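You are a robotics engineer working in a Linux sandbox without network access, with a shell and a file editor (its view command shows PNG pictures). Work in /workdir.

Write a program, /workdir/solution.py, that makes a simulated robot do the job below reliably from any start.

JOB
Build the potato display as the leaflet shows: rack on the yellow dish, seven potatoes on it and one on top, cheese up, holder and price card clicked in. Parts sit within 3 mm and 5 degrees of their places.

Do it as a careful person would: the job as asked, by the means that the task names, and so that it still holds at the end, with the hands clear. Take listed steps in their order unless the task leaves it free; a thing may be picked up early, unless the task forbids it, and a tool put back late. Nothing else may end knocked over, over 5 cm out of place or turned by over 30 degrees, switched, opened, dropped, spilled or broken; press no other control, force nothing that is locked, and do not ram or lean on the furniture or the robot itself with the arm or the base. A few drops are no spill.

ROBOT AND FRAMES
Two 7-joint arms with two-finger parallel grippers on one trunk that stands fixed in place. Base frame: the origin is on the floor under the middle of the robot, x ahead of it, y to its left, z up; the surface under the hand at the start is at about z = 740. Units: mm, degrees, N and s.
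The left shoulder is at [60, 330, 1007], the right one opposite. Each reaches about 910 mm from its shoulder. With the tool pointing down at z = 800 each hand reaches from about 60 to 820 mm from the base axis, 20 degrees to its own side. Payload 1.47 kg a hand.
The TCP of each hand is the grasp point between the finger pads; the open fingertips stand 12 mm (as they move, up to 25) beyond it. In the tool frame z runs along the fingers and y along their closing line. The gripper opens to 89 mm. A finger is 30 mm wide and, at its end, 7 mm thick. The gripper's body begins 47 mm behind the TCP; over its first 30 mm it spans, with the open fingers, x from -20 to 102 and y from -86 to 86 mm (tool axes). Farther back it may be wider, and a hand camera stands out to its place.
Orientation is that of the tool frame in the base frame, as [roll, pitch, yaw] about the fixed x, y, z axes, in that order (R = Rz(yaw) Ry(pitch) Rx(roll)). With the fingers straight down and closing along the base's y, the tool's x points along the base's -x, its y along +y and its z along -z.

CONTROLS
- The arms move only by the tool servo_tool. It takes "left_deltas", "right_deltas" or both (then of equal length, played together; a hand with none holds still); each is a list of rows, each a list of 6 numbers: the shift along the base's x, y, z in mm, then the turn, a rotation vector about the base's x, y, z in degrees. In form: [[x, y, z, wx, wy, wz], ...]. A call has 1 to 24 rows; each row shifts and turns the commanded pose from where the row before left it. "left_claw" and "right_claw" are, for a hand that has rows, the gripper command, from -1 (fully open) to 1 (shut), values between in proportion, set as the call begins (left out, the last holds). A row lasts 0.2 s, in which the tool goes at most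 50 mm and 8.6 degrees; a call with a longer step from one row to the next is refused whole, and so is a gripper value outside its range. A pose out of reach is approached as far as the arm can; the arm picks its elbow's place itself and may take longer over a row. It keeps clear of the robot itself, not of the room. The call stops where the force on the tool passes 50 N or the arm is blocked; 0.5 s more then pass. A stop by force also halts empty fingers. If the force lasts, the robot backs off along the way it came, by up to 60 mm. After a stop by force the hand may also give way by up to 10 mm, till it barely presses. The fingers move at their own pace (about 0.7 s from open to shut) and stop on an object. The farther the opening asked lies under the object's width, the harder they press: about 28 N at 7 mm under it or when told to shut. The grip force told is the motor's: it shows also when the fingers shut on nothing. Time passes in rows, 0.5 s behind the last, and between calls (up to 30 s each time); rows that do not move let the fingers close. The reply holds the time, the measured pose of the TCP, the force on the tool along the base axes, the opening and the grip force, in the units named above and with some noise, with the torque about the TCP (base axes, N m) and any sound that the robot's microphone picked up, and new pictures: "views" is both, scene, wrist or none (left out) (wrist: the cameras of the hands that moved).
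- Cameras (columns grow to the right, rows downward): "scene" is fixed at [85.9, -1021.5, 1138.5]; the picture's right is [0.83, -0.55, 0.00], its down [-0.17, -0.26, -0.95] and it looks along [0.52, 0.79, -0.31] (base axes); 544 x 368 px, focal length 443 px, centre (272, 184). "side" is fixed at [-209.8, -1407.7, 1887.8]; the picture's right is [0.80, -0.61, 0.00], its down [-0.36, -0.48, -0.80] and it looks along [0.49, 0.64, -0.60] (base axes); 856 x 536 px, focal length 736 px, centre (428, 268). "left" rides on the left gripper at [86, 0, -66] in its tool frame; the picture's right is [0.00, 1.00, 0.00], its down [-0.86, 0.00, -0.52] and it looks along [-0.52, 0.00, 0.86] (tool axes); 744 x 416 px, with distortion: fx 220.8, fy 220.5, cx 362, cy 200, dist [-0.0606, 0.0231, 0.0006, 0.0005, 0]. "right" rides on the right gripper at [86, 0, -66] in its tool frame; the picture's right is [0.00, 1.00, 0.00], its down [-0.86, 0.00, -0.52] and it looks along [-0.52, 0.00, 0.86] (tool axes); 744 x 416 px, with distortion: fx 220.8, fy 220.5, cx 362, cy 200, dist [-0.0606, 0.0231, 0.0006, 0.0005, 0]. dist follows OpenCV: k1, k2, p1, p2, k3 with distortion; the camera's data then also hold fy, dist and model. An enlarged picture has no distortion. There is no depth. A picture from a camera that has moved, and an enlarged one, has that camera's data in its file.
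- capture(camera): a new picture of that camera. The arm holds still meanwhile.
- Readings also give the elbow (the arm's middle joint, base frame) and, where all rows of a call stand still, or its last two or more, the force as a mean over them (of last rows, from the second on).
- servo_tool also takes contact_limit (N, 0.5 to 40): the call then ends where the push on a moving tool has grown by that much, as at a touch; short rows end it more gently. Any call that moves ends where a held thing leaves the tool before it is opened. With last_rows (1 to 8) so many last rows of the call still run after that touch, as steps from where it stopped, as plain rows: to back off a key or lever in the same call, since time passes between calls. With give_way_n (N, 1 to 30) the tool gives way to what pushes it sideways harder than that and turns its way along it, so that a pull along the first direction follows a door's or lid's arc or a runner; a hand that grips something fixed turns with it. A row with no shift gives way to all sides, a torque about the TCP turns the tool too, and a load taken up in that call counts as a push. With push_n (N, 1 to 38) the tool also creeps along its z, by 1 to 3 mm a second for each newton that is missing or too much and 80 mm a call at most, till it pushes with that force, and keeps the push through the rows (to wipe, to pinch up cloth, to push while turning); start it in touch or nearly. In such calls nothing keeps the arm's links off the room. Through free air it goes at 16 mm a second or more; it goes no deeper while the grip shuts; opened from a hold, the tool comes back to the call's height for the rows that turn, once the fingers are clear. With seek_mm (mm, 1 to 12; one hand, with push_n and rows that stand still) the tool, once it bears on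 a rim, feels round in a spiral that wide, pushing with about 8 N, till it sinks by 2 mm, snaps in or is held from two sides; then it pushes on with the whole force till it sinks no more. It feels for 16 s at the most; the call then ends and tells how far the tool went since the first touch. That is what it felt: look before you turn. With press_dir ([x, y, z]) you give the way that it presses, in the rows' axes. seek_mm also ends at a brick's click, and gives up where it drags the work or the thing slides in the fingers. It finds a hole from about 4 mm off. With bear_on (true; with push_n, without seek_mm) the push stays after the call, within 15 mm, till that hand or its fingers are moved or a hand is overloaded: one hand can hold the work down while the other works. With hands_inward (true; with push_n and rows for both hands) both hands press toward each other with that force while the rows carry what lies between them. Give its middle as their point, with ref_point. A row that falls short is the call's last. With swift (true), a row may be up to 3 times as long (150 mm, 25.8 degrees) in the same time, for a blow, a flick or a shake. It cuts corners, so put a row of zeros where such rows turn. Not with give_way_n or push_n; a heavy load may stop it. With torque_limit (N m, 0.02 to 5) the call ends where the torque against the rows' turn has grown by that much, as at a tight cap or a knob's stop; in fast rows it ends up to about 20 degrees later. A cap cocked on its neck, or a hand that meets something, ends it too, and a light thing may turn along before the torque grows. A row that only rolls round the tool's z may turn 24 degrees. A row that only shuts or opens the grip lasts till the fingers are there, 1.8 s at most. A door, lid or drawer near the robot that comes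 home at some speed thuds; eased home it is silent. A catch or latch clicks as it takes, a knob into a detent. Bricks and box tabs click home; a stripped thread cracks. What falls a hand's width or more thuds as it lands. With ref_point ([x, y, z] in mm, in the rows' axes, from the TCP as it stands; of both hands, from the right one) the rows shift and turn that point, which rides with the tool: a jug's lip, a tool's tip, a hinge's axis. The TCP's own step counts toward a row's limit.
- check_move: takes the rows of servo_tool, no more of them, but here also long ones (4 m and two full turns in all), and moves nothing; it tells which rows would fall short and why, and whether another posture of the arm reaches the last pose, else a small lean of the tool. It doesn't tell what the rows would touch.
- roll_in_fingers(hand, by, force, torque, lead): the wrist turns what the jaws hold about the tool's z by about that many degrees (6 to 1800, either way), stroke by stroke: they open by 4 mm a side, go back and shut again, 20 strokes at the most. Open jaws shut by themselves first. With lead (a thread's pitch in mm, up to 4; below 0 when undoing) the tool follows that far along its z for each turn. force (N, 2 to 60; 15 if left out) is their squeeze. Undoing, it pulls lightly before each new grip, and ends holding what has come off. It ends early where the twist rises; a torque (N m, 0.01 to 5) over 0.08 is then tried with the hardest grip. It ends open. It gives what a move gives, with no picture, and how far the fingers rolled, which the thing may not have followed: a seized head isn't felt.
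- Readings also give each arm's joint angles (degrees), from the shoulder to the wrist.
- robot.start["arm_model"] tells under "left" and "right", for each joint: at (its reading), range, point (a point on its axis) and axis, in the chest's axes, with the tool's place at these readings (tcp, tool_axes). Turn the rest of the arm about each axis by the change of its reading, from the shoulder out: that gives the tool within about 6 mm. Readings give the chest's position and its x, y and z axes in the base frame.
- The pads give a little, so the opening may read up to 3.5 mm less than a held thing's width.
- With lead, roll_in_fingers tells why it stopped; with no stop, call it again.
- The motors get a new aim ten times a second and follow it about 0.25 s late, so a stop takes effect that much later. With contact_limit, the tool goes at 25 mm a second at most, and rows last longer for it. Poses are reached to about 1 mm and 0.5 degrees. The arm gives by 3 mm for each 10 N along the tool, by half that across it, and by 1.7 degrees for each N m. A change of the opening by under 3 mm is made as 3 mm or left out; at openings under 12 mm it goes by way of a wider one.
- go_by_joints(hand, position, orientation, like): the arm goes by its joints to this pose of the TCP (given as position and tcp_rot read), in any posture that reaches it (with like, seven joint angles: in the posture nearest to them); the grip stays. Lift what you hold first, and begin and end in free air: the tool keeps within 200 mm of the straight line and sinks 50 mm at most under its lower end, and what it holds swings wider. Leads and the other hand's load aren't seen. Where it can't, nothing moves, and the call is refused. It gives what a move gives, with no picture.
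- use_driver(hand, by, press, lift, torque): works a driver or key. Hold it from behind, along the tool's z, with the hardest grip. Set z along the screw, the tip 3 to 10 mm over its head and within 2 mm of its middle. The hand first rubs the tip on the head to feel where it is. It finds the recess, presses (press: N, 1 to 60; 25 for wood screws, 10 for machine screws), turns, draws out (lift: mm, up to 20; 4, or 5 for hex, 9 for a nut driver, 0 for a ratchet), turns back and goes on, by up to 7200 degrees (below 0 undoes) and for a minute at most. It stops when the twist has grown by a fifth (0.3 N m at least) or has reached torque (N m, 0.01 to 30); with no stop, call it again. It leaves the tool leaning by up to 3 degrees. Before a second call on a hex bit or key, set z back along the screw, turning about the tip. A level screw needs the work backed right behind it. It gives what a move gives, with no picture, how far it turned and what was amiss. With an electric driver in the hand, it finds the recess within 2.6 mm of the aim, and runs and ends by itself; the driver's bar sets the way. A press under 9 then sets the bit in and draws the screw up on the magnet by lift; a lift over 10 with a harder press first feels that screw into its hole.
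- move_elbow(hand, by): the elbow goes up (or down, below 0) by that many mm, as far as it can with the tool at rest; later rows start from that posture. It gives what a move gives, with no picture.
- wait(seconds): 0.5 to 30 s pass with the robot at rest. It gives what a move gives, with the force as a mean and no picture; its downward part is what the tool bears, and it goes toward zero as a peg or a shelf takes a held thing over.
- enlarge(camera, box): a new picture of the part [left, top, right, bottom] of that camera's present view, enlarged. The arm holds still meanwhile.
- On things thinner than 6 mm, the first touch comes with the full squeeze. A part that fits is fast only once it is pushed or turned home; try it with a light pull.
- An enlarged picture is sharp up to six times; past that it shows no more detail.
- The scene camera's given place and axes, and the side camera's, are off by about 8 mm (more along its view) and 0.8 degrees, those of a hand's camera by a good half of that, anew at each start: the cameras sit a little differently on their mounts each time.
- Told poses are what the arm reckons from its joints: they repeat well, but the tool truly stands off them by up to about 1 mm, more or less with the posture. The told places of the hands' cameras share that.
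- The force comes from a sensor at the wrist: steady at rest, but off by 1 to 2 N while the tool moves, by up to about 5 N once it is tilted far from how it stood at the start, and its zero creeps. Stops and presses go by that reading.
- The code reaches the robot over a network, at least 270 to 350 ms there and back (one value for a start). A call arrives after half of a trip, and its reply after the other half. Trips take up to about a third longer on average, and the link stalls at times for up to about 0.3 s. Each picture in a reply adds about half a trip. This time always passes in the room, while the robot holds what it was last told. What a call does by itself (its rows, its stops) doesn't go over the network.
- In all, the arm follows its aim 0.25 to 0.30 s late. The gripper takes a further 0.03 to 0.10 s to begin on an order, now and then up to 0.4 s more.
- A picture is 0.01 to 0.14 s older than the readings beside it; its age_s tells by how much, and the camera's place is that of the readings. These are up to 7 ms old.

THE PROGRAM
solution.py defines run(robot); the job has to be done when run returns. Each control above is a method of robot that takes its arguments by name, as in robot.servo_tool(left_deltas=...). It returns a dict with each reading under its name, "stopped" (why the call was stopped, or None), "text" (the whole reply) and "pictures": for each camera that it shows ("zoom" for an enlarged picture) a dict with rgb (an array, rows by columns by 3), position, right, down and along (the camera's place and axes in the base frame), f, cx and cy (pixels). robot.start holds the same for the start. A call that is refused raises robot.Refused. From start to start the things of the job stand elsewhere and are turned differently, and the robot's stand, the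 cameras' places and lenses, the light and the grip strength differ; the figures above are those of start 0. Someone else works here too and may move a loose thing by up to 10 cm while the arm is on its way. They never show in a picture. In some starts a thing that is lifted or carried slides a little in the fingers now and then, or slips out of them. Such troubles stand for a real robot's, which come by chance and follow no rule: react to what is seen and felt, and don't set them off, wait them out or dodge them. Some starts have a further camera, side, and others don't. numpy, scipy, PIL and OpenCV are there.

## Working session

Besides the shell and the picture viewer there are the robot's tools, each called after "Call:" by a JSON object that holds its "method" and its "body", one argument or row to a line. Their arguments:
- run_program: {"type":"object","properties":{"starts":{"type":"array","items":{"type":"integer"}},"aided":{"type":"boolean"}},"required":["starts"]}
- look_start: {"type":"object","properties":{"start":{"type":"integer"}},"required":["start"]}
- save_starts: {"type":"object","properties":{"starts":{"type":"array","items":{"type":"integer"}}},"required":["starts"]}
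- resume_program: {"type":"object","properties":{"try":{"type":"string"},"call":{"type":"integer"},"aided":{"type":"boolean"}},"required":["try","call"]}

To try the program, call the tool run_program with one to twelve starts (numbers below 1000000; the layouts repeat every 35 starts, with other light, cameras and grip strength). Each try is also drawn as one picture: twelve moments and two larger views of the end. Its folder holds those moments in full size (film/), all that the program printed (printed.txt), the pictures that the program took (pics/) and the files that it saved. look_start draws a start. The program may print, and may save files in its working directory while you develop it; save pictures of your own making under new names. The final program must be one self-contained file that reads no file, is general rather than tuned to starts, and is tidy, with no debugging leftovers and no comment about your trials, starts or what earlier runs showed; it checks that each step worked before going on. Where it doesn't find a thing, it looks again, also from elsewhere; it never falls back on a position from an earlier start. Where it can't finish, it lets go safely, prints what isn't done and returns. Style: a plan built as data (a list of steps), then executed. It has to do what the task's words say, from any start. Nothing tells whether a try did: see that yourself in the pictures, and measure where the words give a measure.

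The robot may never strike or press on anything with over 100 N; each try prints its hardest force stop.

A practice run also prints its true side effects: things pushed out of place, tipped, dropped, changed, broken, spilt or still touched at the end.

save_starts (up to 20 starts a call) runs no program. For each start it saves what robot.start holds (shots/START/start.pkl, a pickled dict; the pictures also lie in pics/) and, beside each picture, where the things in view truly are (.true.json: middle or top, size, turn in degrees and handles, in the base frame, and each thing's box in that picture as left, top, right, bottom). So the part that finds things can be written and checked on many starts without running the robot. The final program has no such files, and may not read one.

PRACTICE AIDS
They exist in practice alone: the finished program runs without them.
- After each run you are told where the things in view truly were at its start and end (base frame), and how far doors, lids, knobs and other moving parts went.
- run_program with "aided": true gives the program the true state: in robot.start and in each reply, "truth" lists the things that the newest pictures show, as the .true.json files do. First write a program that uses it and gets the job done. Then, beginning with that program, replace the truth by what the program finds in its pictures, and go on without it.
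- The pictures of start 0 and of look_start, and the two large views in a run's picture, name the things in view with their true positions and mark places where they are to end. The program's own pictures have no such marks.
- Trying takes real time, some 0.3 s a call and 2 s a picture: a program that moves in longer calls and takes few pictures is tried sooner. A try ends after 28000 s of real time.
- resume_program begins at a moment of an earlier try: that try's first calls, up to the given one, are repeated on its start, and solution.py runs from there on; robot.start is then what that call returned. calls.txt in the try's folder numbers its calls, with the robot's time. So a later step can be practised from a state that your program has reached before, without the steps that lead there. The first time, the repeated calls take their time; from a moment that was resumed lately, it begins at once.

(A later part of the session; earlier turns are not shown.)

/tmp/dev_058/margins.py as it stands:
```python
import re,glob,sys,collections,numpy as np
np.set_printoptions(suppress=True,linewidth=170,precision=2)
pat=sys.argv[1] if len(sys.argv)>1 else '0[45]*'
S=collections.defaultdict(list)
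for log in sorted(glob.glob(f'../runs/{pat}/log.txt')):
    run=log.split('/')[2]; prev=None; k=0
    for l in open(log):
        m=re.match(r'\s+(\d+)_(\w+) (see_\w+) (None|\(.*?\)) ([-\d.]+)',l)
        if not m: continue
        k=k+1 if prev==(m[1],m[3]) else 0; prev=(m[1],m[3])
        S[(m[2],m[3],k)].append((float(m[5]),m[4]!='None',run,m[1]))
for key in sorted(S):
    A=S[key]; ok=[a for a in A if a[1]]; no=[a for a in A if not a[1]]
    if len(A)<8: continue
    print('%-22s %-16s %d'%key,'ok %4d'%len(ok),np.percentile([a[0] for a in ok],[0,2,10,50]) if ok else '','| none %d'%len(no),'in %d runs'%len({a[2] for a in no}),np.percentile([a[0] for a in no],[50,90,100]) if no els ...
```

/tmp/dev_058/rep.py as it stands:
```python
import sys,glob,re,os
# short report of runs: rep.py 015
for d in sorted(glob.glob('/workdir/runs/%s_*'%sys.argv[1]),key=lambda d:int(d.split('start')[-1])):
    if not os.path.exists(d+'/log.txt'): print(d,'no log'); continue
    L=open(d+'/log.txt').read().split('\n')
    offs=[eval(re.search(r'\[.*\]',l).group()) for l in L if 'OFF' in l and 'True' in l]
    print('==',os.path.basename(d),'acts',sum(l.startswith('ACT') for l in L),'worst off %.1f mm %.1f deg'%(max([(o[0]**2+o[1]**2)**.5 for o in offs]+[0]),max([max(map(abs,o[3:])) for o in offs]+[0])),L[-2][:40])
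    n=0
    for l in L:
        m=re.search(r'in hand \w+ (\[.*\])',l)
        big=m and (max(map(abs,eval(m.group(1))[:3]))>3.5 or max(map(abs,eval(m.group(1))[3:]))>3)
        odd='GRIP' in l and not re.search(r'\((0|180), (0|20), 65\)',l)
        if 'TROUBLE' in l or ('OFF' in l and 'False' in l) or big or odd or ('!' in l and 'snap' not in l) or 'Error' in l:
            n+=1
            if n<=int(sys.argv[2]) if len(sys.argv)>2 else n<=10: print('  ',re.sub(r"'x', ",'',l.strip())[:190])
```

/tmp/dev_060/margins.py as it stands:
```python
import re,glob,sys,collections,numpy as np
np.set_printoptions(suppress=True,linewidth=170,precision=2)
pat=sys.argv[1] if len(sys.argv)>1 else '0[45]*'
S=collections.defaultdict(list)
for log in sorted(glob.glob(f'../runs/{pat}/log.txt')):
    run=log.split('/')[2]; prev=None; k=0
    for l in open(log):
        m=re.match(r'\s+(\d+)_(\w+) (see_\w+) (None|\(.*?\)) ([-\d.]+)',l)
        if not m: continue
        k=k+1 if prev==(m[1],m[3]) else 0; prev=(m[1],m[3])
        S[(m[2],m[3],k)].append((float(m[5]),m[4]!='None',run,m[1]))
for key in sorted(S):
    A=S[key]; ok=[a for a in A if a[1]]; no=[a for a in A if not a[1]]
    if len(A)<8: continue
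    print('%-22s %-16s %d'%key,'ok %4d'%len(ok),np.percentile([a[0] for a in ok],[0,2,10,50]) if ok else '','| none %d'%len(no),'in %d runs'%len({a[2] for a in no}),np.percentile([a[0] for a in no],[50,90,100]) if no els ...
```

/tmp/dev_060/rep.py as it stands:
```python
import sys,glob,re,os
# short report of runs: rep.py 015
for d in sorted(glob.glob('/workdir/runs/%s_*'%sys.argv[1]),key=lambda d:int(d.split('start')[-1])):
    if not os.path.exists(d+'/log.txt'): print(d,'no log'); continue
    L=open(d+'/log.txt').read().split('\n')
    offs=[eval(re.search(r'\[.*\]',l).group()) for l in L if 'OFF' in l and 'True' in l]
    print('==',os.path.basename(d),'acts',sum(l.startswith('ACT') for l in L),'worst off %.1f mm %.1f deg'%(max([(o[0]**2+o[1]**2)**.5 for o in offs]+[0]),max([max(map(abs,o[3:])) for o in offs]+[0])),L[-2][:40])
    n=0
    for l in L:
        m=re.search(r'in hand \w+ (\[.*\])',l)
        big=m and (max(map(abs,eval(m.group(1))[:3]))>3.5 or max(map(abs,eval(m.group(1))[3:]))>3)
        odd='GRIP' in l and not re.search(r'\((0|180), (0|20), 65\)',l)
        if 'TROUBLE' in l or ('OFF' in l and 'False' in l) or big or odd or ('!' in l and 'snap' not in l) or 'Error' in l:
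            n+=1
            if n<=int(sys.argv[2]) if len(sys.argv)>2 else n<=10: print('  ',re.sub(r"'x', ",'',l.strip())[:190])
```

Call:
{"method": "run_program", "body": {
  "starts": [293,294,295,296,297,298,299,300,301,302,303,304],
  "aided": true
}}

```text
start 293: the program ran to its end; ended at 1277 s after 860 calls; force stops 0; side effects: none; picture: runs/061_start293/film.png
truly, at the start (base frame, mm): square yellow dish middle [631.0, -143.0, 776.0], turned 88.0 degrees; potato rack middle [519.0, -437.0, 765.0], turned -3.0 degrees; cheese potato middle [516.0, 73.0, 764.0], turned -174.0 degrees; cheese potato middle [512.0, 159.0, 764.0], turned 179.0 degrees; cheese potato middle [506.0, 242.0, 764.0], turned 4.0 degrees; cheese potato middle [614.0, 78.0, 764.0], turned -177.0 degrees; cheese potato middle [608.0, 160.0, 764.0], turned -1.0 degrees; cheese potato middle [606.0, 250.0, 764.0], turned -172.0 degrees; cheese potato middle [710.0, 79.0, 764.0], turned 7.0 degrees; cheese potato middle [708.0, 168.0, 764.0], turned -179.0 degrees; card holder middle [796.0, -363.0, 811.0], turned -95.0 degrees; cheese potato price card middle [788.0, -478.0, 781.0], turned -95.0 degrees; uncapped kale pouch middle [557.0, 400.0, 806.0], turned -87.0 degrees; dark baking tray middle [609.0, 162.0, 746.0], turned -87.0 degrees; uncapped kale pouch middle [627.0, 400.0, 806.0], turned -92.0 degrees; uncapped carrot pouch middle [557.0, 520.0, 806.0], turned -93.0 degrees
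truly, at the end (base frame, mm): square yellow dish middle [631.0, -143.0, 776.0], turned 88.0 degrees; potato rack middle [632.0, -142.0, 820.0], turned -92.0 degrees; cheese potato middle [698.0, -192.0, 835.0], turned -92.0 degrees; cheese potato middle [702.0, -95.0, 835.0], turned -92.0 degrees; cheese potato middle [628.0, -219.0, 835.0], turned -92.0 degrees; cheese potato middle [562.0, -91.0, 835.0], turned -92.0 degrees; cheese potato middle [630.0, -141.0, 835.0], turned -92.0 degrees; cheese potato middle [633.0, -64.0, 835.0], turned -92.0 degrees; cheese potato middle [631.0, -141.0, 874.0], turned -92.0 degrees; cheese potato middle [559.0, -187.0, 835.0], turned -92.0 degrees; card holder middle [740.0, -146.0, 881.0], turned -92.0 degrees; cheese potato price card middle [740.0, -145.0, 969.0], turned -93.0 degrees; uncapped kale pouch middle [557.0, 400.0, 806.0], turned -87.0 degrees; uncapped carrot pouch middle [557.0, 520.0, 806.0], turned -93.0 degrees; uncapped kale pouch middle [627.0, 400.0, 806.0], turned -92.0 degrees; uncapped carrot pouch middle [627.0, 520.0, 806.0], turned -88.0 degrees
truly, parts that move: pizza box inner wall turns from 90 (shut) to 0 (open) degrees: 0 at the start, 0 to 0 on the way, 0 at the end
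right potato on the rack: the right hand was stopped
The potato display is built.

start 294: the program ran to its end; ended at 1290 s after 836 calls; force stops 0; side effects: none; picture: runs/061_start294/film.png
truly, at the start (base frame, mm): square yellow dish middle [618.0, -187.0, 776.0], turned -6.0 degrees; potato rack middle [594.0, -505.0, 765.0], turned -80.0 degrees; cheese potato middle [484.0, 66.0, 764.0], turned -177.0 degrees; cheese potato middle [485.0, 152.0, 764.0], turned 176.0 degrees; cheese potato middle [484.0, 235.0, 764.0], turned 1.0 degrees; cheese potato middle [583.0, 65.0, 764.0], turned 180.0 degrees; cheese potato middle [581.0, 148.0, 764.0], turned -4.0 degrees; cheese potato middle [584.0, 237.0, 764.0], turned -175.0 degrees; cheese potato middle [679.0, 61.0, 764.0], turned 4.0 degrees; cheese potato middle [681.0, 150.0, 764.0], turned 178.0 degrees; card holder middle [874.0, -386.0, 811.0], turned -68.0 degrees; cheese potato price card middle [918.0, -492.0, 781.0], turned -68.0 degrees; dark baking tray middle [582.0, 149.0, 746.0], turned -90.0 degrees; uncapped kale pouch middle [557.0, 400.0, 806.0], turned -87.0 degrees; uncapped kale pouch middle [627.0, 400.0, 806.0], turned -92.0 degrees; uncapped kale pouch middle [697.0, 400.0, 806.0], turned -89.0 degrees
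truly, at the end (base frame, mm): square yellow dish middle [618.0, -187.0, 776.0], turned -6.0 degrees; potato rack middle [617.0, -187.0, 820.0], turned -96.0 degrees; cheese potato middle [682.0, -240.0, 835.0], turned -95.0 degrees; cheese potato middle [616.0, -186.0, 874.0], turned -96.0 degrees; cheese potato middle [608.0, -264.0, 835.0], turned -95.0 degrees; cheese potato middle [690.0, -145.0, 835.0], turned -96.0 degrees; cheese potato middle [551.0, -131.0, 835.0], turned -96.0 degrees; cheese potato middle [623.0, -109.0, 835.0], turned -96.0 degrees; cheese potato middle [616.0, -187.0, 835.0], turned -96.0 degrees; cheese potato middle [542.0, -227.0, 835.0], turned -95.0 degrees; card holder middle [725.0, -198.0, 881.0], turned -95.0 degrees; cheese potato price card middle [725.0, -199.0, 969.0], turned -96.0 degrees; uncapped kale pouch middle [557.0, 400.0, 806.0], turned -87.0 degrees; uncapped carrot pouch middle [557.0, 520.0, 806.0], turned -93.0 degrees; uncapped kale pouch middle [627.0, 400.0, 806.0], turned -92.0 degrees; uncapped carrot pouch middle [627.0, 520.0, 806.0], turned -88.0 degrees
truly, parts that move: pizza box inner wall turns from 90 (shut) to 0 (open) degrees: 0 at the start, 0 to 0 on the way, 0 at the end; pizza box left front ear turns from 90 (shut) to 0 (open) degrees: -0 at the start, -0 to -0 on the way, -0 at the end
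back left potato on the rack: the right hand was stopped
middle potato on the rack: the right hand was stopped
The potato display is built.

start 295: the program ran to its end; ended at 1062 s after 723 calls; force stops 0; side effects: none; picture: runs/061_start295/film.png
truly, at the start (base frame, mm): square yellow dish middle [623.0, -203.0, 776.0], turned -88.0 degrees; potato rack middle [504.0, -522.0, 765.0], turned -160.0 degrees; cheese potato middle [518.0, 46.0, 764.0], turned -175.0 degrees; cheese potato middle [516.0, 132.0, 764.0], turned 178.0 degrees; cheese potato middle [511.0, 215.0, 764.0], turned 3.0 degrees; cheese potato middle [616.0, 49.0, 764.0], turned -178.0 degrees; cheese potato middle [612.0, 132.0, 764.0], turned -2.0 degrees; cheese potato middle [611.0, 221.0, 764.0], turned -173.0 degrees; cheese potato middle [713.0, 49.0, 764.0], turned 6.0 degrees; cheese potato middle [712.0, 139.0, 764.0], turned 180.0 degrees; card holder middle [923.0, -389.0, 811.0], turned -116.0 degrees; cheese potato price card middle [874.0, -493.0, 781.0], turned -116.0 degrees; uncapped kale pouch middle [557.0, 400.0, 806.0], turned -87.0 degrees; dark baking tray middle [613.0, 134.0, 746.0], turned -88.0 degrees; uncapped kale pouch middle [627.0, 400.0, 806.0], turned -92.0 degrees; uncapped carrot pouch middle [557.0, 520.0, 806.0], turned -93.0 degrees
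truly, at the end (base frame, mm): square yellow dish middle [623.0, -203.0, 776.0], turned -88.0 degrees; potato rack middle [623.0, -203.0, 820.0], turned -88.0 degrees; cheese potato middle [692.0, -248.0, 835.0], turned -88.0 degrees; cheese potato middle [690.0, -151.0, 835.0], turned -88.0 degrees; cheese potato middle [622.0, -202.0, 835.0], turned -88.0 degrees; cheese potato middle [624.0, -279.0, 835.0], turned -88.0 degrees; cheese potato middle [619.0, -125.0, 835.0], turned -88.0 degrees; cheese potato middle [550.0, -156.0, 835.0], turned -89.0 degrees; cheese potato middle [553.0, -252.0, 835.0], turned -89.0 degrees; cheese potato middle [621.0, -201.0, 874.0], turned -88.0 degrees; card holder middle [731.0, -199.0, 881.0], turned -88.0 degrees; cheese potato price card middle [730.0, -199.0, 969.0], turned -88.0 degrees; uncapped kale pouch middle [557.0, 400.0, 806.0], turned -87.0 degrees; uncapped carrot pouch middle [557.0, 520.0, 806.0], turned -93.0 degrees; uncapped kale pouch middle [627.0, 400.0, 806.0], turned -92.0 degrees; uncapped carrot pouch middle [627.0, 520.0, 806.0], turned -88.0 degrees
truly, parts that move: pizza box inner wall turns from 90 (shut) to 0 (open) degrees: 0 at the start, 0 to 0 on the way, 0 at the end; pizza box wall top turns from 90 (shut) to 0 (open) degrees: -0 at the start, -0 to -0 on the way, -0 at the end; pizza box right front ear turns from 90 (shut) to 0 (open) degrees: -0 at the start, -0 to -0 on the way, -0 at the end; pizza box front wall turns from 90 (shut) to 0 (open) degrees: -0 at the start, -0 to -0 on the way, -0 at the end
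The potato display is built.

start 296: the program ran to its end; ended at 1018 s after 661 calls; force stops 0; side effects: none; picture: runs/061_start296/film.png
truly, at the start (base frame, mm): square yellow dish middle [529.0, -212.0, 776.0], turned 167.0 degrees; potato rack middle [512.0, -542.0, 765.0], turned -73.0 degrees; cheese potato middle [434.0, 68.0, 764.0], turned 175.0 degrees; cheese potato middle [446.0, 153.0, 764.0], turned 168.0 degrees; cheese potato middle [455.0, 236.0, 764.0], turned -7.0 degrees; cheese potato middle [532.0, 55.0, 764.0], turned 172.0 degrees; cheese potato middle [540.0, 138.0, 764.0], turned -12.0 degrees; cheese potato middle [554.0, 226.0, 764.0], turned 177.0 degrees; cheese potato middle [627.0, 39.0, 764.0], turned -4.0 degrees; cheese potato middle [640.0, 128.0, 764.0], turned 170.0 degrees; card holder middle [821.0, -385.0, 811.0], turned -68.0 degrees; cheese potato price card middle [865.0, -492.0, 781.0], turned -68.0 degrees; dark baking tray middle [542.0, 139.0, 746.0], turned -98.0 degrees; uncapped kale pouch middle [557.0, 400.0, 806.0], turned -87.0 degrees; uncapped kale pouch middle [627.0, 400.0, 806.0], turned -92.0 degrees; uncapped kale pouch middle [697.0, 400.0, 806.0], turned -89.0 degrees
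truly, at the end (base frame, mm): square yellow dish middle [529.0, -212.0, 776.0], turned 167.0 degrees; potato rack middle [529.0, -212.0, 820.0], turned -103.0 degrees; cheese potato middle [585.0, -272.0, 835.0], turned -103.0 degrees; cheese potato middle [511.0, -285.0, 835.0], turned -103.0 degrees; cheese potato middle [449.0, -242.0, 835.0], turned -102.0 degrees; cheese potato middle [607.0, -178.0, 835.0], turned -103.0 degrees; cheese potato middle [527.0, -211.0, 835.0], turned -103.0 degrees; cheese potato middle [528.0, -210.0, 874.0], turned -103.0 degrees; cheese potato middle [545.0, -134.0, 835.0], turned -103.0 degrees; cheese potato middle [470.0, -148.0, 835.0], turned -103.0 degrees; card holder middle [635.0, -235.0, 881.0], turned -102.0 degrees; cheese potato price card middle [636.0, -235.0, 969.0], turned -102.0 degrees; uncapped kale pouch middle [557.0, 400.0, 806.0], turned -87.0 degrees; uncapped carrot pouch middle [557.0, 520.0, 806.0], turned -93.0 degrees; uncapped kale pouch middle [627.0, 400.0, 806.0], turned -92.0 degrees; uncapped carrot pouch middle [627.0, 520.0, 806.0], turned -88.0 degrees
truly, parts that move: pizza box inner wall turns from 90 (shut) to 0 (open) degrees: 0 at the start, 0 to 0 on the way, 0 at the end
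The potato display is built.

start 297: the program ran to its end; ended at 1195 s after 782 calls; force stops 0; side effects: none; picture: runs/061_start297/film.png
truly, at the start (base frame, mm): square yellow dish middle [595.0, -209.0, 776.0], turned 4.0 degrees; potato rack middle [480.0, -515.0, 765.0], turned -164.0 degrees; cheese potato middle [509.0, 87.0, 764.0], turned 178.0 degrees; cheese potato middle [517.0, 173.0, 764.0], turned 171.0 degrees; cheese potato middle [522.0, 256.0, 764.0], turned -4.0 degrees; cheese potato middle [606.0, 78.0, 764.0], turned 175.0 degrees; cheese potato middle [612.0, 161.0, 764.0], turned -9.0 degrees; cheese potato middle [622.0, 250.0, 764.0], turned 180.0 degrees; cheese potato middle [702.0, 67.0, 764.0], turned -1.0 degrees; cheese potato middle [712.0, 155.0, 764.0], turned 173.0 degrees; card holder middle [834.0, -303.0, 811.0], turned -54.0 degrees; cheese potato price card middle [903.0, -395.0, 781.0], turned -54.0 degrees; dark baking tray middle [613.0, 163.0, 746.0], turned -95.0 degrees; uncapped kale pouch middle [557.0, 400.0, 806.0], turned -87.0 degrees; uncapped kale pouch middle [627.0, 400.0, 806.0], turned -92.0 degrees; uncapped kale pouch middle [697.0, 400.0, 806.0], turned -89.0 degrees
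truly, at the end (base frame, mm): square yellow dish middle [595.0, -209.0, 776.0], turned 4.0 degrees; potato rack middle [595.0, -209.0, 820.0], turned -86.0 degrees; cheese potato middle [666.0, -251.0, 835.0], turned -86.0 degrees; cheese potato middle [659.0, -154.0, 835.0], turned -86.0 degrees; cheese potato middle [588.0, -131.0, 835.0], turned -86.0 degrees; cheese potato middle [599.0, -285.0, 835.0], turned -86.0 degrees; cheese potato middle [593.0, -208.0, 835.0], turned -86.0 degrees; cheese potato middle [520.0, -165.0, 835.0], turned -86.0 degrees; cheese potato middle [526.0, -262.0, 835.0], turned -86.0 degrees; cheese potato middle [593.0, -207.0, 874.0], turned -86.0 degrees; card holder middle [703.0, -201.0, 881.0], turned -86.0 degrees; cheese potato price card middle [704.0, -201.0, 969.0], turned -86.0 degrees; uncapped kale pouch middle [557.0, 400.0, 806.0], turned -87.0 degrees; uncapped carrot pouch middle [557.0, 520.0, 806.0], turned -93.0 degrees; uncapped kale pouch middle [627.0, 400.0, 806.0], turned -92.0 degrees; uncapped carrot pouch middle [627.0, 520.0, 806.0], turned -88.0 degrees
truly, parts that move: pizza box inner wall turns from 90 (shut) to 0 (open) degrees: 0 at the start, 0 to 0 on the way, 0 at the end; pizza box wall top turns from 90 (shut) to 0 (open) degrees: -0 at the start, -0 to -0 on the way, -0 at the end; pizza box right front ear turns from 90 (shut) to 0 (open) degrees: -0 at the start, -0 to -0 on the way, -0 at the end; pizza box front wall turns from 90 (shut) to 0 (open) degrees: -0 at the start, -0 to -0 on the way, -0 at the end; pizza box left front ear turns from 90 (shut) to 0 (open) degrees: -0 at the start, -0 to -0 on the way, -0 at the end
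rack on the dish: the rack is not where it was
The potato display is built.

start 298: the program ran to its end; ended at 991 s after 680 calls; force stops 0; side effects: none; picture: runs/061_start298/film.png
truly, at the start (base frame, mm): square yellow dish middle [597.0, -293.0, 776.0], turned 177.0 degrees; potato rack middle [592.0, -632.0, 765.0], turned 46.0 degrees; cheese potato middle [452.0, -73.0, 764.0], turned -178.0 degrees; cheese potato middle [453.0, 13.0, 764.0], turned 175.0 degrees; cheese potato middle [452.0, 96.0, 764.0], turned 0.0 degrees; cheese potato middle [550.0, -74.0, 764.0], turned 179.0 degrees; cheese potato middle [549.0, 8.0, 764.0], turned -5.0 degrees; cheese potato middle [552.0, 98.0, 764.0], turned -176.0 degrees; cheese potato middle [646.0, -79.0, 764.0], turned 3.0 degrees; cheese potato middle [649.0, 10.0, 764.0], turned 177.0 degrees; card holder middle [839.0, -455.0, 811.0], turned -104.0 degrees; cheese potato price card middle [813.0, -567.0, 781.0], turned -104.0 degrees; dark baking tray middle [550.0, 10.0, 746.0], turned -91.0 degrees; uncapped kale pouch middle [557.0, 300.0, 806.0], turned -87.0 degrees; uncapped kale pouch middle [627.0, 300.0, 806.0], turned -92.0 degrees; uncapped kale pouch middle [697.0, 300.0, 806.0], turned -89.0 degrees
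truly, at the end (base frame, mm): square yellow dish middle [597.0, -293.0, 776.0], turned 177.0 degrees; potato rack middle [597.0, -292.0, 820.0], turned -93.0 degrees; cheese potato middle [662.0, -343.0, 835.0], turned -93.0 degrees; cheese potato middle [668.0, -247.0, 835.0], turned -93.0 degrees; cheese potato middle [596.0, -291.0, 835.0], turned -93.0 degrees; cheese potato middle [591.0, -368.0, 835.0], turned -93.0 degrees; cheese potato middle [601.0, -213.0, 835.0], turned -93.0 degrees; cheese potato middle [529.0, -239.0, 835.0], turned -93.0 degrees; cheese potato middle [524.0, -335.0, 835.0], turned -94.0 degrees; cheese potato middle [596.0, -291.0, 874.0], turned -93.0 degrees; card holder middle [705.0, -298.0, 881.0], turned -93.0 degrees; cheese potato price card middle [706.0, -299.0, 969.0], turned -93.0 degrees; uncapped carrot pouch middle [557.0, 420.0, 806.0], turned -93.0 degrees; uncapped kale pouch middle [557.0, 300.0, 806.0], turned -87.0 degrees; uncapped carrot pouch middle [627.0, 420.0, 806.0], turned -88.0 degrees; uncapped kale pouch middle [627.0, 300.0, 806.0], turned -92.0 degrees
truly, parts that move: pizza box inner wall turns from 90 (shut) to 0 (open) degrees: 0 at the start, 0 to 0 on the way, 0 at the end
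The potato display is built.

start 299: the program ran to its end; ended at 1118 s after 742 calls; force stops 0; side effects: none; picture: runs/061_start299/film.png
truly, at the start (base frame, mm): square yellow dish middle [608.0, -155.0, 776.0], turned -92.0 degrees; potato rack middle [486.0, -489.0, 765.0], turned -80.0 degrees; cheese potato middle [451.0, 84.0, 764.0], turned -175.0 degrees; cheese potato middle [449.0, 170.0, 764.0], turned 178.0 degrees; cheese potato middle [444.0, 253.0, 764.0], turned 3.0 degrees; cheese potato middle [549.0, 87.0, 764.0], turned -178.0 degrees; cheese potato middle [545.0, 169.0, 764.0], turned -2.0 degrees; cheese potato middle [544.0, 259.0, 764.0], turned -173.0 degrees; cheese potato middle [645.0, 86.0, 764.0], turned 6.0 degrees; cheese potato middle [645.0, 175.0, 764.0], turned 180.0 degrees; card holder middle [719.0, -402.0, 811.0], turned -89.0 degrees; cheese potato price card middle [722.0, -516.0, 781.0], turned -89.0 degrees; dark baking tray middle [546.0, 171.0, 746.0], turned -88.0 degrees; uncapped kale pouch middle [557.0, 400.0, 806.0], turned -87.0 degrees; uncapped kale pouch middle [627.0, 400.0, 806.0], turned -92.0 degrees; uncapped kale pouch middle [697.0, 400.0, 806.0], turned -89.0 degrees
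truly, at the end (base frame, mm): square yellow dish middle [608.0, -155.0, 776.0], turned -92.0 degrees; potato rack middle [608.0, -155.0, 820.0], turned -92.0 degrees; cheese potato middle [674.0, -203.0, 835.0], turned -92.0 degrees; cheese potato middle [679.0, -108.0, 835.0], turned -92.0 degrees; cheese potato middle [609.0, -76.0, 835.0], turned -92.0 degrees; cheese potato middle [604.0, -230.0, 835.0], turned -92.0 degrees; cheese potato middle [606.0, -154.0, 835.0], turned -92.0 degrees; cheese potato middle [539.0, -103.0, 835.0], turned -92.0 degrees; cheese potato middle [535.0, -200.0, 835.0], turned -92.0 degrees; cheese potato middle [606.0, -154.0, 874.0], turned -92.0 degrees; card holder middle [716.0, -159.0, 881.0], turned -92.0 degrees; cheese potato price card middle [716.0, -159.0, 969.0], turned -91.0 degrees; uncapped kale pouch middle [557.0, 400.0, 806.0], turned -87.0 degrees; uncapped carrot pouch middle [557.0, 520.0, 806.0], turned -93.0 degrees; uncapped kale pouch middle [627.0, 400.0, 806.0], turned -92.0 degrees; uncapped carrot pouch middle [627.0, 520.0, 806.0], turned -88.0 degrees
truly, parts that move: pizza box left front ear turns from 90 (shut) to 0 (open) degrees: -0 at the start, -0 to -0 on the way, -0 at the end
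The potato display is built.

start 300: the program ran to its end; ended at 1204 s after 797 calls; force stops 0; side effects: none; picture: runs/061_start300/film.png
truly, at the start (base frame, mm): square yellow dish middle [615.0, -127.0, 776.0], turned -92.0 degrees; potato rack middle [579.0, -424.0, 765.0], turned 5.0 degrees; cheese potato middle [508.0, 99.0, 764.0], turned -174.0 degrees; cheese potato middle [503.0, 185.0, 764.0], turned 179.0 degrees; cheese potato middle [496.0, 267.0, 764.0], turned 4.0 degrees; cheese potato middle [606.0, 105.0, 764.0], turned -177.0 degrees; cheese potato middle [599.0, 187.0, 764.0], turned -1.0 degrees; cheese potato middle [596.0, 276.0, 764.0], turned -172.0 degrees; cheese potato middle [702.0, 107.0, 764.0], turned 7.0 degrees; cheese potato middle [699.0, 196.0, 764.0], turned -179.0 degrees; card holder middle [900.0, -259.0, 811.0], turned -112.0 degrees; cheese potato price card middle [857.0, -366.0, 781.0], turned -112.0 degrees; uncapped kale pouch middle [557.0, 450.0, 806.0], turned -87.0 degrees; dark baking tray middle [600.0, 189.0, 746.0], turned -87.0 degrees; uncapped kale pouch middle [627.0, 450.0, 806.0], turned -92.0 degrees; uncapped kale pouch middle [697.0, 450.0, 806.0], turned -89.0 degrees
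truly, at the end (base frame, mm): square yellow dish middle [615.0, -127.0, 776.0], turned -92.0 degrees; potato rack middle [615.0, -127.0, 820.0], turned -92.0 degrees; cheese potato middle [681.0, -177.0, 835.0], turned -92.0 degrees; cheese potato middle [685.0, -80.0, 835.0], turned -92.0 degrees; cheese potato middle [613.0, -126.0, 835.0], turned -91.0 degrees; cheese potato middle [611.0, -203.0, 835.0], turned -92.0 degrees; cheese potato middle [616.0, -50.0, 835.0], turned -91.0 degrees; cheese potato middle [544.0, -76.0, 835.0], turned -92.0 degrees; cheese potato middle [542.0, -172.0, 835.0], turned -91.0 degrees; cheese potato middle [613.0, -127.0, 874.0], turned -92.0 degrees; card holder middle [723.0, -131.0, 881.0], turned -91.0 degrees; cheese potato price card middle [723.0, -131.0, 969.0], turned -91.0 degrees; uncapped kale pouch middle [557.0, 450.0, 806.0], turned -87.0 degrees; uncapped carrot pouch middle [557.0, 570.0, 806.0], turned -93.0 degrees; uncapped kale pouch middle [627.0, 450.0, 806.0], turned -92.0 degrees; uncapped carrot pouch middle [627.0, 570.0, 806.0], turned -88.0 degrees
truly, parts that move: pizza box inner wall turns from 90 (shut) to 0 (open) degrees: 0 at the start, 0 to 0 on the way, 0 at the end; pizza box wall top turns from 90 (shut) to 0 (open) degrees: -0 at the start, -0 to -0 on the way, -0 at the end; pizza box front wall turns from 90 (shut) to 0 (open) degrees: -0 at the start, -0 to -0 on the way, -0 at the end
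potato on top: the potato is not where it was
The potato display is built.

start 301: the program ran to its end; ended at 1004 s after 669 calls; force stops 0; side effects: none; picture: runs/061_start301/film.png
truly, at the start (base frame, mm): square yellow dish middle [617.0, -270.0, 776.0], turned -90.0 degrees; potato rack middle [481.0, -569.0, 765.0], turned 16.0 degrees; cheese potato middle [468.0, -59.0, 764.0], turned -172.0 degrees; cheese potato middle [461.0, 27.0, 764.0], turned -179.0 degrees; cheese potato middle [451.0, 109.0, 764.0], turned 6.0 degrees; cheese potato middle [566.0, -50.0, 764.0], turned -175.0 degrees; cheese potato middle [556.0, 32.0, 764.0], turned 1.0 degrees; cheese potato middle [551.0, 121.0, 764.0], turned -170.0 degrees; cheese potato middle [662.0, -45.0, 764.0], turned 9.0 degrees; cheese potato middle [656.0, 44.0, 764.0], turned -177.0 degrees; card holder middle [838.0, -422.0, 811.0], turned -61.0 degrees; cheese potato price card middle [895.0, -522.0, 781.0], turned -61.0 degrees; uncapped kale pouch middle [557.0, 300.0, 806.0], turned -87.0 degrees; dark baking tray middle [557.0, 34.0, 746.0], turned -85.0 degrees; uncapped kale pouch middle [627.0, 300.0, 806.0], turned -92.0 degrees; uncapped kale pouch middle [697.0, 300.0, 806.0], turned -89.0 degrees
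truly, at the end (base frame, mm): square yellow dish middle [617.0, -270.0, 776.0], turned -90.0 degrees; potato rack middle [617.0, -270.0, 820.0], turned -90.0 degrees; cheese potato middle [685.0, -317.0, 835.0], turned -90.0 degrees; cheese potato middle [686.0, -221.0, 835.0], turned -90.0 degrees; cheese potato middle [615.0, -269.0, 835.0], turned -90.0 degrees; cheese potato middle [615.0, -347.0, 835.0], turned -90.0 degrees; cheese potato middle [616.0, -192.0, 835.0], turned -90.0 degrees; cheese potato middle [546.0, -221.0, 835.0], turned -90.0 degrees; cheese potato middle [545.0, -317.0, 835.0], turned -90.0 degrees; cheese potato middle [616.0, -269.0, 874.0], turned -90.0 degrees; card holder middle [725.0, -271.0, 881.0], turned -90.0 degrees; cheese potato price card middle [725.0, -272.0, 969.0], turned -90.0 degrees; uncapped carrot pouch middle [557.0, 420.0, 806.0], turned -93.0 degrees; uncapped kale pouch middle [557.0, 300.0, 806.0], turned -87.0 degrees; uncapped carrot pouch middle [627.0, 420.0, 806.0], turned -88.0 degrees; uncapped kale pouch middle [627.0, 300.0, 806.0], turned -92.0 degrees
truly, parts that move: pizza box inner wall turns from 90 (shut) to 0 (open) degrees: 0 at the start, 0 to 0 on the way, 0 at the end; pizza box left front ear turns from 90 (shut) to 0 (open) degrees: -0 at the start, -0 to -0 on the way, -0 at the end; pizza box wall top turns from 90 (shut) to 0 (open) degrees: -0 at the start, -0 to -0 on the way, -0 at the end
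back left potato on the rack: the potato is not where it was
The potato display is built.

start 302: the program ran to its end; ended at 1235 s after 803 calls; force stops 0; side effects: none; picture: runs/061_start302/film.png
truly, at the start (base frame, mm): square yellow dish middle [615.0, -180.0, 776.0], turned 6.0 degrees; potato rack middle [583.0, -516.0, 765.0], turned -109.0 degrees; cheese potato middle [524.0, 65.0, 764.0], turned -173.0 degrees; cheese potato middle [518.0, 150.0, 764.0], turned 180.0 degrees; cheese potato middle [511.0, 233.0, 764.0], turned 5.0 degrees; cheese potato middle [622.0, 71.0, 764.0], turned -176.0 degrees; cheese potato middle [614.0, 154.0, 764.0], turned 0.0 degrees; cheese potato middle [610.0, 243.0, 764.0], turned -171.0 degrees; cheese potato middle [718.0, 75.0, 764.0], turned 8.0 degrees; cheese potato middle [714.0, 164.0, 764.0], turned -178.0 degrees; card holder middle [812.0, -412.0, 811.0], turned -103.0 degrees; cheese potato price card middle [787.0, -525.0, 781.0], turned -103.0 degrees; dark baking tray middle [615.0, 155.0, 746.0], turned -86.0 degrees; uncapped kale pouch middle [557.0, 400.0, 806.0], turned -87.0 degrees; uncapped kale pouch middle [627.0, 400.0, 806.0], turned -92.0 degrees; uncapped kale pouch middle [697.0, 400.0, 806.0], turned -89.0 degrees
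truly, at the end (base frame, mm): square yellow dish middle [615.0, -180.0, 776.0], turned 6.0 degrees; potato rack middle [616.0, -179.0, 820.0], turned -84.0 degrees; cheese potato middle [689.0, -219.0, 835.0], turned -84.0 degrees; cheese potato middle [539.0, -138.0, 835.0], turned -84.0 degrees; cheese potato middle [623.0, -256.0, 835.0], turned -84.0 degrees; cheese potato middle [679.0, -123.0, 835.0], turned -84.0 degrees; cheese potato middle [614.0, -179.0, 874.0], turned -84.0 degrees; cheese potato middle [550.0, -234.0, 835.0], turned -84.0 degrees; cheese potato middle [613.0, -179.0, 835.0], turned -84.0 degrees; cheese potato middle [605.0, -101.0, 835.0], turned -84.0 degrees; card holder middle [723.0, -167.0, 881.0], turned -84.0 degrees; cheese potato price card middle [723.0, -167.0, 969.0], turned -83.0 degrees; uncapped kale pouch middle [557.0, 400.0, 806.0], turned -87.0 degrees; uncapped carrot pouch middle [557.0, 520.0, 806.0], turned -93.0 degrees; uncapped kale pouch middle [627.0, 400.0, 806.0], turned -92.0 degrees; uncapped carrot pouch middle [627.0, 520.0, 806.0], turned -88.0 degrees
truly, parts that move: pizza box inner wall turns from 90 (shut) to 0 (open) degrees: 0 at the start, 0 to 0 on the way, 0 at the end; pizza box wall top turns from 90 (shut) to 0 (open) degrees: -0 at the start, -0 to -0 on the way, -0 at the end; pizza box left front ear turns from 90 (shut) to 0 (open) degrees: -0 at the start, -0 to -0 on the way, -0 at the end; pizza box front wall turns from 90 (shut) to 0 (open) degrees: -0 at the start, -0 to -0 on the way, -0 at the end
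back left potato on the rack: the right hand was stopped
left potato on the rack: the potato is not where it was
The potato display is built.

start 303: the program ran to its end; ended at 1188 s after 750 calls; force stops 0; side effects: none; picture: runs/061_start303/film.png
truly, at the start (base frame, mm): square yellow dish middle [481.0, -173.0, 776.0], turned -92.0 degrees; potato rack middle [681.0, -500.0, 765.0], turned -2.0 degrees; cheese potato middle [488.0, 118.0, 764.0], turned 177.0 degrees; cheese potato middle [496.0, 203.0, 764.0], turned 170.0 degrees; cheese potato middle [502.0, 286.0, 764.0], turned -5.0 degrees; cheese potato middle [585.0, 108.0, 764.0], turned 174.0 degrees; cheese potato middle [591.0, 191.0, 764.0], turned -10.0 degrees; cheese potato middle [602.0, 279.0, 764.0], turned 179.0 degrees; cheese potato middle [680.0, 95.0, 764.0], turned -2.0 degrees; cheese potato middle [691.0, 184.0, 764.0], turned 172.0 degrees; card holder middle [874.0, -283.0, 811.0], turned -96.0 degrees; cheese potato price card middle [863.0, -397.0, 781.0], turned -96.0 degrees; dark baking tray middle [592.0, 192.0, 746.0], turned -96.0 degrees; uncapped kale pouch middle [607.0, 450.0, 806.0], turned -87.0 degrees
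truly, at the end (base frame, mm): square yellow dish middle [481.0, -173.0, 776.0], turned -92.0 degrees; potato rack middle [481.0, -173.0, 820.0], turned -91.0 degrees; cheese potato middle [548.0, -222.0, 835.0], turned -91.0 degrees; cheese potato middle [478.0, -249.0, 835.0], turned -91.0 degrees; cheese potato middle [408.0, -218.0, 835.0], turned -92.0 degrees; cheese potato middle [550.0, -126.0, 835.0], turned -91.0 degrees; cheese potato middle [479.0, -172.0, 835.0], turned -91.0 degrees; cheese potato middle [411.0, -123.0, 835.0], turned -91.0 degrees; cheese potato middle [481.0, -95.0, 835.0], turned -91.0 degrees; cheese potato middle [478.0, -173.0, 874.0], turned -91.0 degrees; card holder middle [589.0, -175.0, 881.0], turned -91.0 degrees; cheese potato price card middle [589.0, -176.0, 969.0], turned -92.0 degrees; uncapped kale pouch middle [607.0, 450.0, 806.0], turned -87.0 degrees; uncapped carrot pouch middle [607.0, 570.0, 806.0], turned -93.0 degrees; uncapped kale pouch middle [677.0, 450.0, 806.0], turned -92.0 degrees; uncapped carrot pouch middle [677.0, 570.0, 806.0], turned -88.0 degrees
truly, parts that move: pizza box inner wall turns from 90 (shut) to 0 (open) degrees: 0 at the start, 0 to 0 on the way, 0 at the end; pizza box left front ear turns from 90 (shut) to 0 (open) degrees: -0 at the start, -0 to -0 on the way, -0 at the end; pizza box wall top turns from 90 (shut) to 0 (open) degrees: -0 at the start, -0 to -0 on the way, -0 at the end; pizza box front wall turns from 90 (shut) to 0 (open) degrees: -0 at the start, -0 to -0 on the way, -0 at the end
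The potato display is built.

start 304: the program ran to its end; ended at 1345 s after 929 calls; force stops 0; side effects: none; picture: runs/061_start304/film.png
truly, at the start (base frame, mm): square yellow dish middle [522.0, -179.0, 776.0], turned 93.0 degrees; potato rack middle [651.0, -485.0, 765.0], turned -15.0 degrees; cheese potato middle [533.0, 113.0, 764.0], turned 177.0 degrees; cheese potato middle [543.0, 199.0, 764.0], turned 170.0 degrees; cheese potato middle [549.0, 281.0, 764.0], turned -5.0 degrees; cheese potato middle [631.0, 103.0, 764.0], turned 174.0 degrees; cheese potato middle [638.0, 186.0, 764.0], turned -10.0 degrees; cheese potato middle [649.0, 274.0, 764.0], turned 179.0 degrees; cheese potato middle [726.0, 90.0, 764.0], turned -2.0 degrees; cheese potato middle [738.0, 178.0, 764.0], turned 172.0 degrees; card holder middle [931.0, -235.0, 811.0], turned -121.0 degrees; cheese potato price card middle [873.0, -335.0, 781.0], turned -121.0 degrees; dark baking tray middle [639.0, 187.0, 746.0], turned -96.0 degrees; uncapped kale pouch middle [607.0, 450.0, 806.0], turned -87.0 degrees; uncapped kale pouch middle [677.0, 450.0, 806.0], turned -92.0 degrees
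truly, at the end (base frame, mm): square yellow dish middle [522.0, -179.0, 776.0], turned 93.0 degrees; potato rack middle [522.0, -178.0, 820.0], turned -87.0 degrees; cheese potato middle [593.0, -221.0, 835.0], turned -87.0 degrees; cheese potato middle [588.0, -125.0, 835.0], turned -87.0 degrees; cheese potato middle [521.0, -178.0, 874.0], turned -87.0 degrees; cheese potato middle [525.0, -254.0, 835.0], turned -87.0 degrees; cheese potato middle [520.0, -177.0, 835.0], turned -87.0 degrees; cheese potato middle [453.0, -229.0, 835.0], turned -87.0 degrees; cheese potato middle [517.0, -101.0, 835.0], turned -88.0 degrees; cheese potato middle [448.0, -132.0, 835.0], turned -87.0 degrees; card holder middle [630.0, -173.0, 881.0], turned -87.0 degrees; cheese potato price card middle [630.0, -174.0, 969.0], turned -88.0 degrees; uncapped kale pouch middle [607.0, 450.0, 806.0], turned -87.0 degrees; uncapped carrot pouch middle [607.0, 570.0, 806.0], turned -93.0 degrees; uncapped kale pouch middle [677.0, 450.0, 806.0], turned -92.0 degrees; uncapped carrot pouch middle [677.0, 570.0, 806.0], turned -88.0 degrees
truly, parts that move: pizza box inner wall turns from 90 (shut) to 0 (open) degrees: 0 at the start, 0 to 0 on the way, 0 at the end; pizza box wall top turns from 90 (shut) to 0 (open) degrees: -0 at the start, -0 to -0 on the way, -0 at the end; pizza box left front ear turns from 90 (shut) to 0 (open) degrees: -0 at the start, -0 to -0 on the way, -0 at the end; pizza box front wall turns from 90 (shut) to 0 (open) degrees: -0 at the start, -0 to -0 on the way, -0 at the end
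left potato on the rack: the left hand was stopped
front right potato on the rack: the potato is not where it was
The potato display is built.
```

```bash
cd /workdir/dev; python3 rep.py 061 | grep -v "in hand potato" | cut -c1-170 | head -60; ./py near.py 061 | tail -14 | cut -c1-200; python3 margins.py '06*' | cut -c1-170
```

```text
== 061_start293 acts 20 worst off 0.9 mm 0.4 deg real 652 s
   OFF racksits [-0.1, 1.4, -0.2, -0.1, -0.1, 0.5] False
   OFF racksits [-0.5, -1.2, -0.2, -0.2, -0.1, 0.3] False
   ! #296 setpotato 440s r [613.9, 78.6, 905.7] [0.4, -0.2, -0.2] 38.7 [19, 57, 39, 49, -33, 82, 46] heard: thud | stopped in row 6 (right hand): the held thing left the 
   TROUBLE #296 ['setpotato'] the right hand was stopped
   in hand card [-4.4, 0.0, -4.4, 0.0, 4.1, -0.0]
== 061_start294 acts 20 worst off 1.0 mm 0.4 deg real 668 s
   ! #203 setpotato 323s r [485.0, 152.2, 914.7] [-0.1, -0.1, -0.1] 38.8 [31, 40, 27, 72, -18, 72, 62] stopped in row 6 (right hand): the held thing left the tool; the co
   TROUBLE #203 ['setpotato'] the right hand was stopped
   ! #372 setpotato 587s r [540.9, 73.9, 898.7] [0.0, -0.2, 0.3] 38.8 [13, 41, 40, 80, -27, 69, 55] stopped in row 6 (right hand): the held thing left the tool; the comma
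   TROUBLE #372 ['setpotato'] the right hand was stopped
   GRIP (505.7 163.8 781.5 yaw -179.8 tilt 42.1) left (0, -10, 86)
== 061_start295 acts 17 worst off 1.2 mm 0.5 deg real 549 s
== 061_start296 acts 17 worst off 2.1 mm 0.6 deg real 526 s
== 061_start297 acts 20 worst off 2.1 mm 0.6 deg real 614 s
   TROUBLE #81 ['setrack'] the rack is not where it was
   in hand rack [0.2, 0.4, -4.8, -0.1, -1.0, -0.0]
   OFF potatosits [-0.5, -1.1, -0.0, -0.1, 0.1, -3.1] False
== 061_start298 acts 19 worst off 1.5 mm 0.5 deg real 516 s
   OFF racksits [-1.6, 0.3, 0.2, -0.2, -0.1, -0.2] False
   OFF racksits [1.1, -0.6, 0.2, -0.2, -0.1, 0.2] False
   in hand holder [0.6, -9.3, -9.3, -5.5, 0.3, 0.3]
== 061_start299 acts 17 worst off 1.2 mm 0.7 deg real 574 s
   OFF racksits [1.1, -0.1, 0.0, -0.2, -0.4, -0.2] False
== 061_start300 acts 19 worst off 1.6 mm 0.5 deg real 609 s
   OFF racksits [0.5, 1.0, -0.2, -0.1, -0.3, 0.5] False
   TROUBLE #614 ['setpotato', 'fetchpotato', 'takepotato'] the potato is not where it was
== 061_start301 acts 18 worst off 1.3 mm 0.6 deg real 510 s
   TROUBLE #181 ['setpotato', 'fetchpotato', 'takepotato'] the potato is not where it was
== 061_start302 acts 19 worst off 0.9 mm 0.5 deg real 635 s
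   in hand rack [0.7, 0.0, -4.0, -0.1, -0.7, 0.1]
   ! #191 setpotato 296s r [516.6, 149.8, 882.2] [0.1, 0.0, -1.0] 38.9 [25, 49, 36, 68, -28, 72, 60] stopped in row 5 (right hand): the held thing left the tool; the comm
   TROUBLE #191 ['setpotato'] the right hand was stopped
   TROUBLE #419 ['setpotato', 'fetchpotato', 'takepotato'] the potato is not where it was
   GRIP (543.8 212.5 784.3 yaw -178.7 tilt 0.5) left (90, 0, 82)
   in hand holder [0.1, 0.5, -9.6, 0.3, 0.3, 0.1]
== 061_start303 acts 17 worst off 1.1 mm 0.5 deg real 590 s
== 061_start304 acts 21 worst off 1.2 mm 0.5 deg real 712 s
   OFF racksits [1.3, 1.7, 0.1, -0.3, -0.3, 0.5] False
   OFF racksits [-1.4, -1.6, 0.0, -0.2, -0.3, -0.0] False
   ! #184 takeholder 262s r [915.6, -226.4, 835.6] [1.9, 0.6, 2.6] 44.1 [15, 87, -7, 20, -55, 41, 81] right hand out of reach, approached as far as the arm can: row 6 (ro
   ! #455 moveaside 664s l [549.3, 281.4, 855.7] [0.6, -0.1, 0.0] 38.6 [41, 15, -36, 121, 12, 48, -9] stopped in row 4 (left hand): the held thing left the tool; the comm
   TROUBLE #455 ['setpotato', 'fetchpotato', 'moveaside'] the left hand was stopped
   TROUBLE #542 ['setpotato', 'fetchpotato', 'takepotato'] the potato is not where it was
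   GRIP (520.7 249.1 780.9 yaw -9.8 tilt 42.0) left (0, -10, 86)
061_start293 {'fing': (43, 840, 'findblock', 'r'), 'body': (67, 840, 'findblock', 'r'), 'wrist': (186, 847, 'returnblock', 'r')}
061_start294 {'fing': (41, 814, 'findblock', 'r'), 'body': (63, 814, 'findblock', 'r'), 'wrist': (137, 821, 'returnblock', 'r')}
061_start295 {'fing': (38, 700, 'findblock', 'r'), 'body': (58, 707, 'returnblock', 'r'), 'wrist': (72, 708, 'returnblock', 'r')}
061_start296 {'fing': (43, 638, 'findblock', 'r'), 'body': (66, 638, 'findblock', 'r'), 'wrist': (83, 645, 'returnblock', 'r')}
061_start297 {'fing': (43, 747, 'findblock', 'r'), 'body': (51, 765, 'drag', 'r'), 'wrist': (57, 764, 'drag', 'r')}
061_start298 {'fing': (40, 660, 'findblock', 'r'), 'body': (48, 664, 'returnblock', 'r'), 'wrist': (56, 665, 'returnblock', 'r')}
061_start299 {'fing': (41, 730, 'findblock', 'r'), 'body': (64, 730, 'findblock', 'r'), 'wrist': (237, 730, 'findblock', 'r')}
061_start300 {'fing': (39, 776, 'findblock', 'r'), 'body': (37, 781, 'returnblock', 'r'), 'wrist': (71, 783, 'returnblock', 'r')}
061_start301 {'fing': (36, 647, 'findblock', 'r'), 'body': (63, 647, 'findblock', 'r'), 'wrist': (143, 655, 'returnblock', 'r')}
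061_start302 {'fing': (40, 781, 'findblock', 'r'), 'body': (58, 780, 'findblock', 'r'), 'wrist': (179, 787, 'returnblock', 'r')}
061_start303 {'fing': (28, 727, 'findblock', 'r'), 'body': (59, 727, 'findblock', 'r'), 'wrist': (47, 734, 'returnblock', 'r')}
061_start304 {'fing': (25, 908, 'drag', 'r'), 'body': (56, 908, 'drag', 'r'), 'wrist': (55, 911, 'drag', 'r')}
calibrate_lz           see_potato       0 ok  168 [26. 36. 36. 39.] | none 5 in 2 runs [0. 0. 0.]
calibrate_rz           see_potato       0 ok  120 [24. 35. 36. 39.] | none 0 in 0 runs 
cardsits_lz            see_outline      0 ok   24 [0.81 0.81 0.86 0.94] | none 0 in 0 runs 
cardsits_lz            see_outline      1 ok   24 [0.83 0.84 0.91 1.  ] | none 0 in 0 runs 
fallenpotato_lz        see_potato       0 ok    4 [30.   30.42 32.1  37.  ] | none 8 in 3 runs [0. 0. 0.]
fetchpotato_lz         see_potato       0 ok  347 [19. 26. 36. 39.] | none 8 in 2 runs [0. 0. 0.]
findblock_rz           see_block        0 ok  171 [0.68 0.7  0.72 0.89] | none 0 in 0 runs 
findblock_rz           see_outline      0 ok   74 [0.63 0.65 0.78 0.96] | none 1 in 1 runs [0.58 0.58 0.58]
finddish_rz            see_dish         0 ok  481 [0.81 0.83 0.85 0.88] | none 0 in 0 runs 
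finddish_rz            see_rack         0 ok  428 [0.6  0.62 0.69 0.8 ] | none 0 in 0 runs 
findlooserack_rz       see_rack         0 ok   25 [0.67 0.7  0.75 0.82] | none 0 in 0 runs 
holdersits_rz          see_outline      0 ok   24 [0.98 0.99 1.   1.  ] | none 0 in 0 runs 
lineupcard_lz          see_outline      0 ok   44 [0.7  0.7  0.77 0.86] | none 0 in 0 runs 
lineupcard_lz          see_outline      1 ok   44 [0.88 0.9  0.99 1.  ] | none 0 in 0 runs 
lineupholder_rw        see_outline      0 ok   24 [0.69 0.69 0.71 0.81] | none 0 in 0 runs 
lineupholder_rw        see_rack         0 ok   24 [0.65 0.67 0.7  0.81] | none 0 in 0 runs 
lineupholder_rz        see_outline      0 ok   24 [0.77 0.78 0.81 0.84] | none 0 in 0 runs 
potatosits_rz          see_potato       0 ok  338 [28. 36. 39. 39.] | none 4 in 3 runs [0. 0. 0.]
setpotato_rw           see_rack         0 ok  194 [0.57 0.64 0.73 0.86] | none 0 in 0 runs 
setpotato_rz           see_potato       0 ok  194 [29. 30. 32. 33.] | none 0 in 0 runs 
setrack_rw             see_rack         0 ok  115 [0.46 0.69 0.73 0.8 ] | none 0 in 0 runs 
takecard_rw            see_outline      0 ok   25 [0.49 0.51 0.6  0.67] | none 0 in 0 runs 
takeholder_rw          see_outline      0 ok   50 [0.62 0.66 0.72 0.88] | none 0 in 0 runs 
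takepotato_lz          see_potato       0 ok  126 [34. 34. 34. 36.] | none 3 in 3 runs [0. 0. 0.]
takepotato_rz          see_potato       0 ok  201 [33. 34. 34. 36.] | none 3 in 3 runs [0. 0. 0.]
```

```bash
cd /workdir/dev; grep -H "calibrate_lz see_potato None" ../runs/06*/log.txt | cut -c1-160; grep -H "findblock_rz see_outline None" ../runs/06*/log.txt | cut -c1-160
```

```text
../runs/060_start271/log.txt:    010_calibrate_lz see_potato None 0 T(488 178 764 yaw -179 tilt 0)
../runs/060_start283/log.txt:    003_calibrate_lz see_potato None 0 T(484 57 764 yaw -177 tilt 0)
../runs/060_start283/log.txt:    004_calibrate_lz see_potato None 0 T(484 57 764 yaw -177 tilt 0)
../runs/060_start283/log.txt:    012_calibrate_lz see_potato None 0 T(484 57 764 yaw -177 tilt 0)
../runs/060_start283/log.txt:    013_calibrate_lz see_potato None 0 T(484 57 764 yaw -177 tilt 0)
../runs/060_start282/log.txt:    121_findblock_rz see_outline None 0.58 
```

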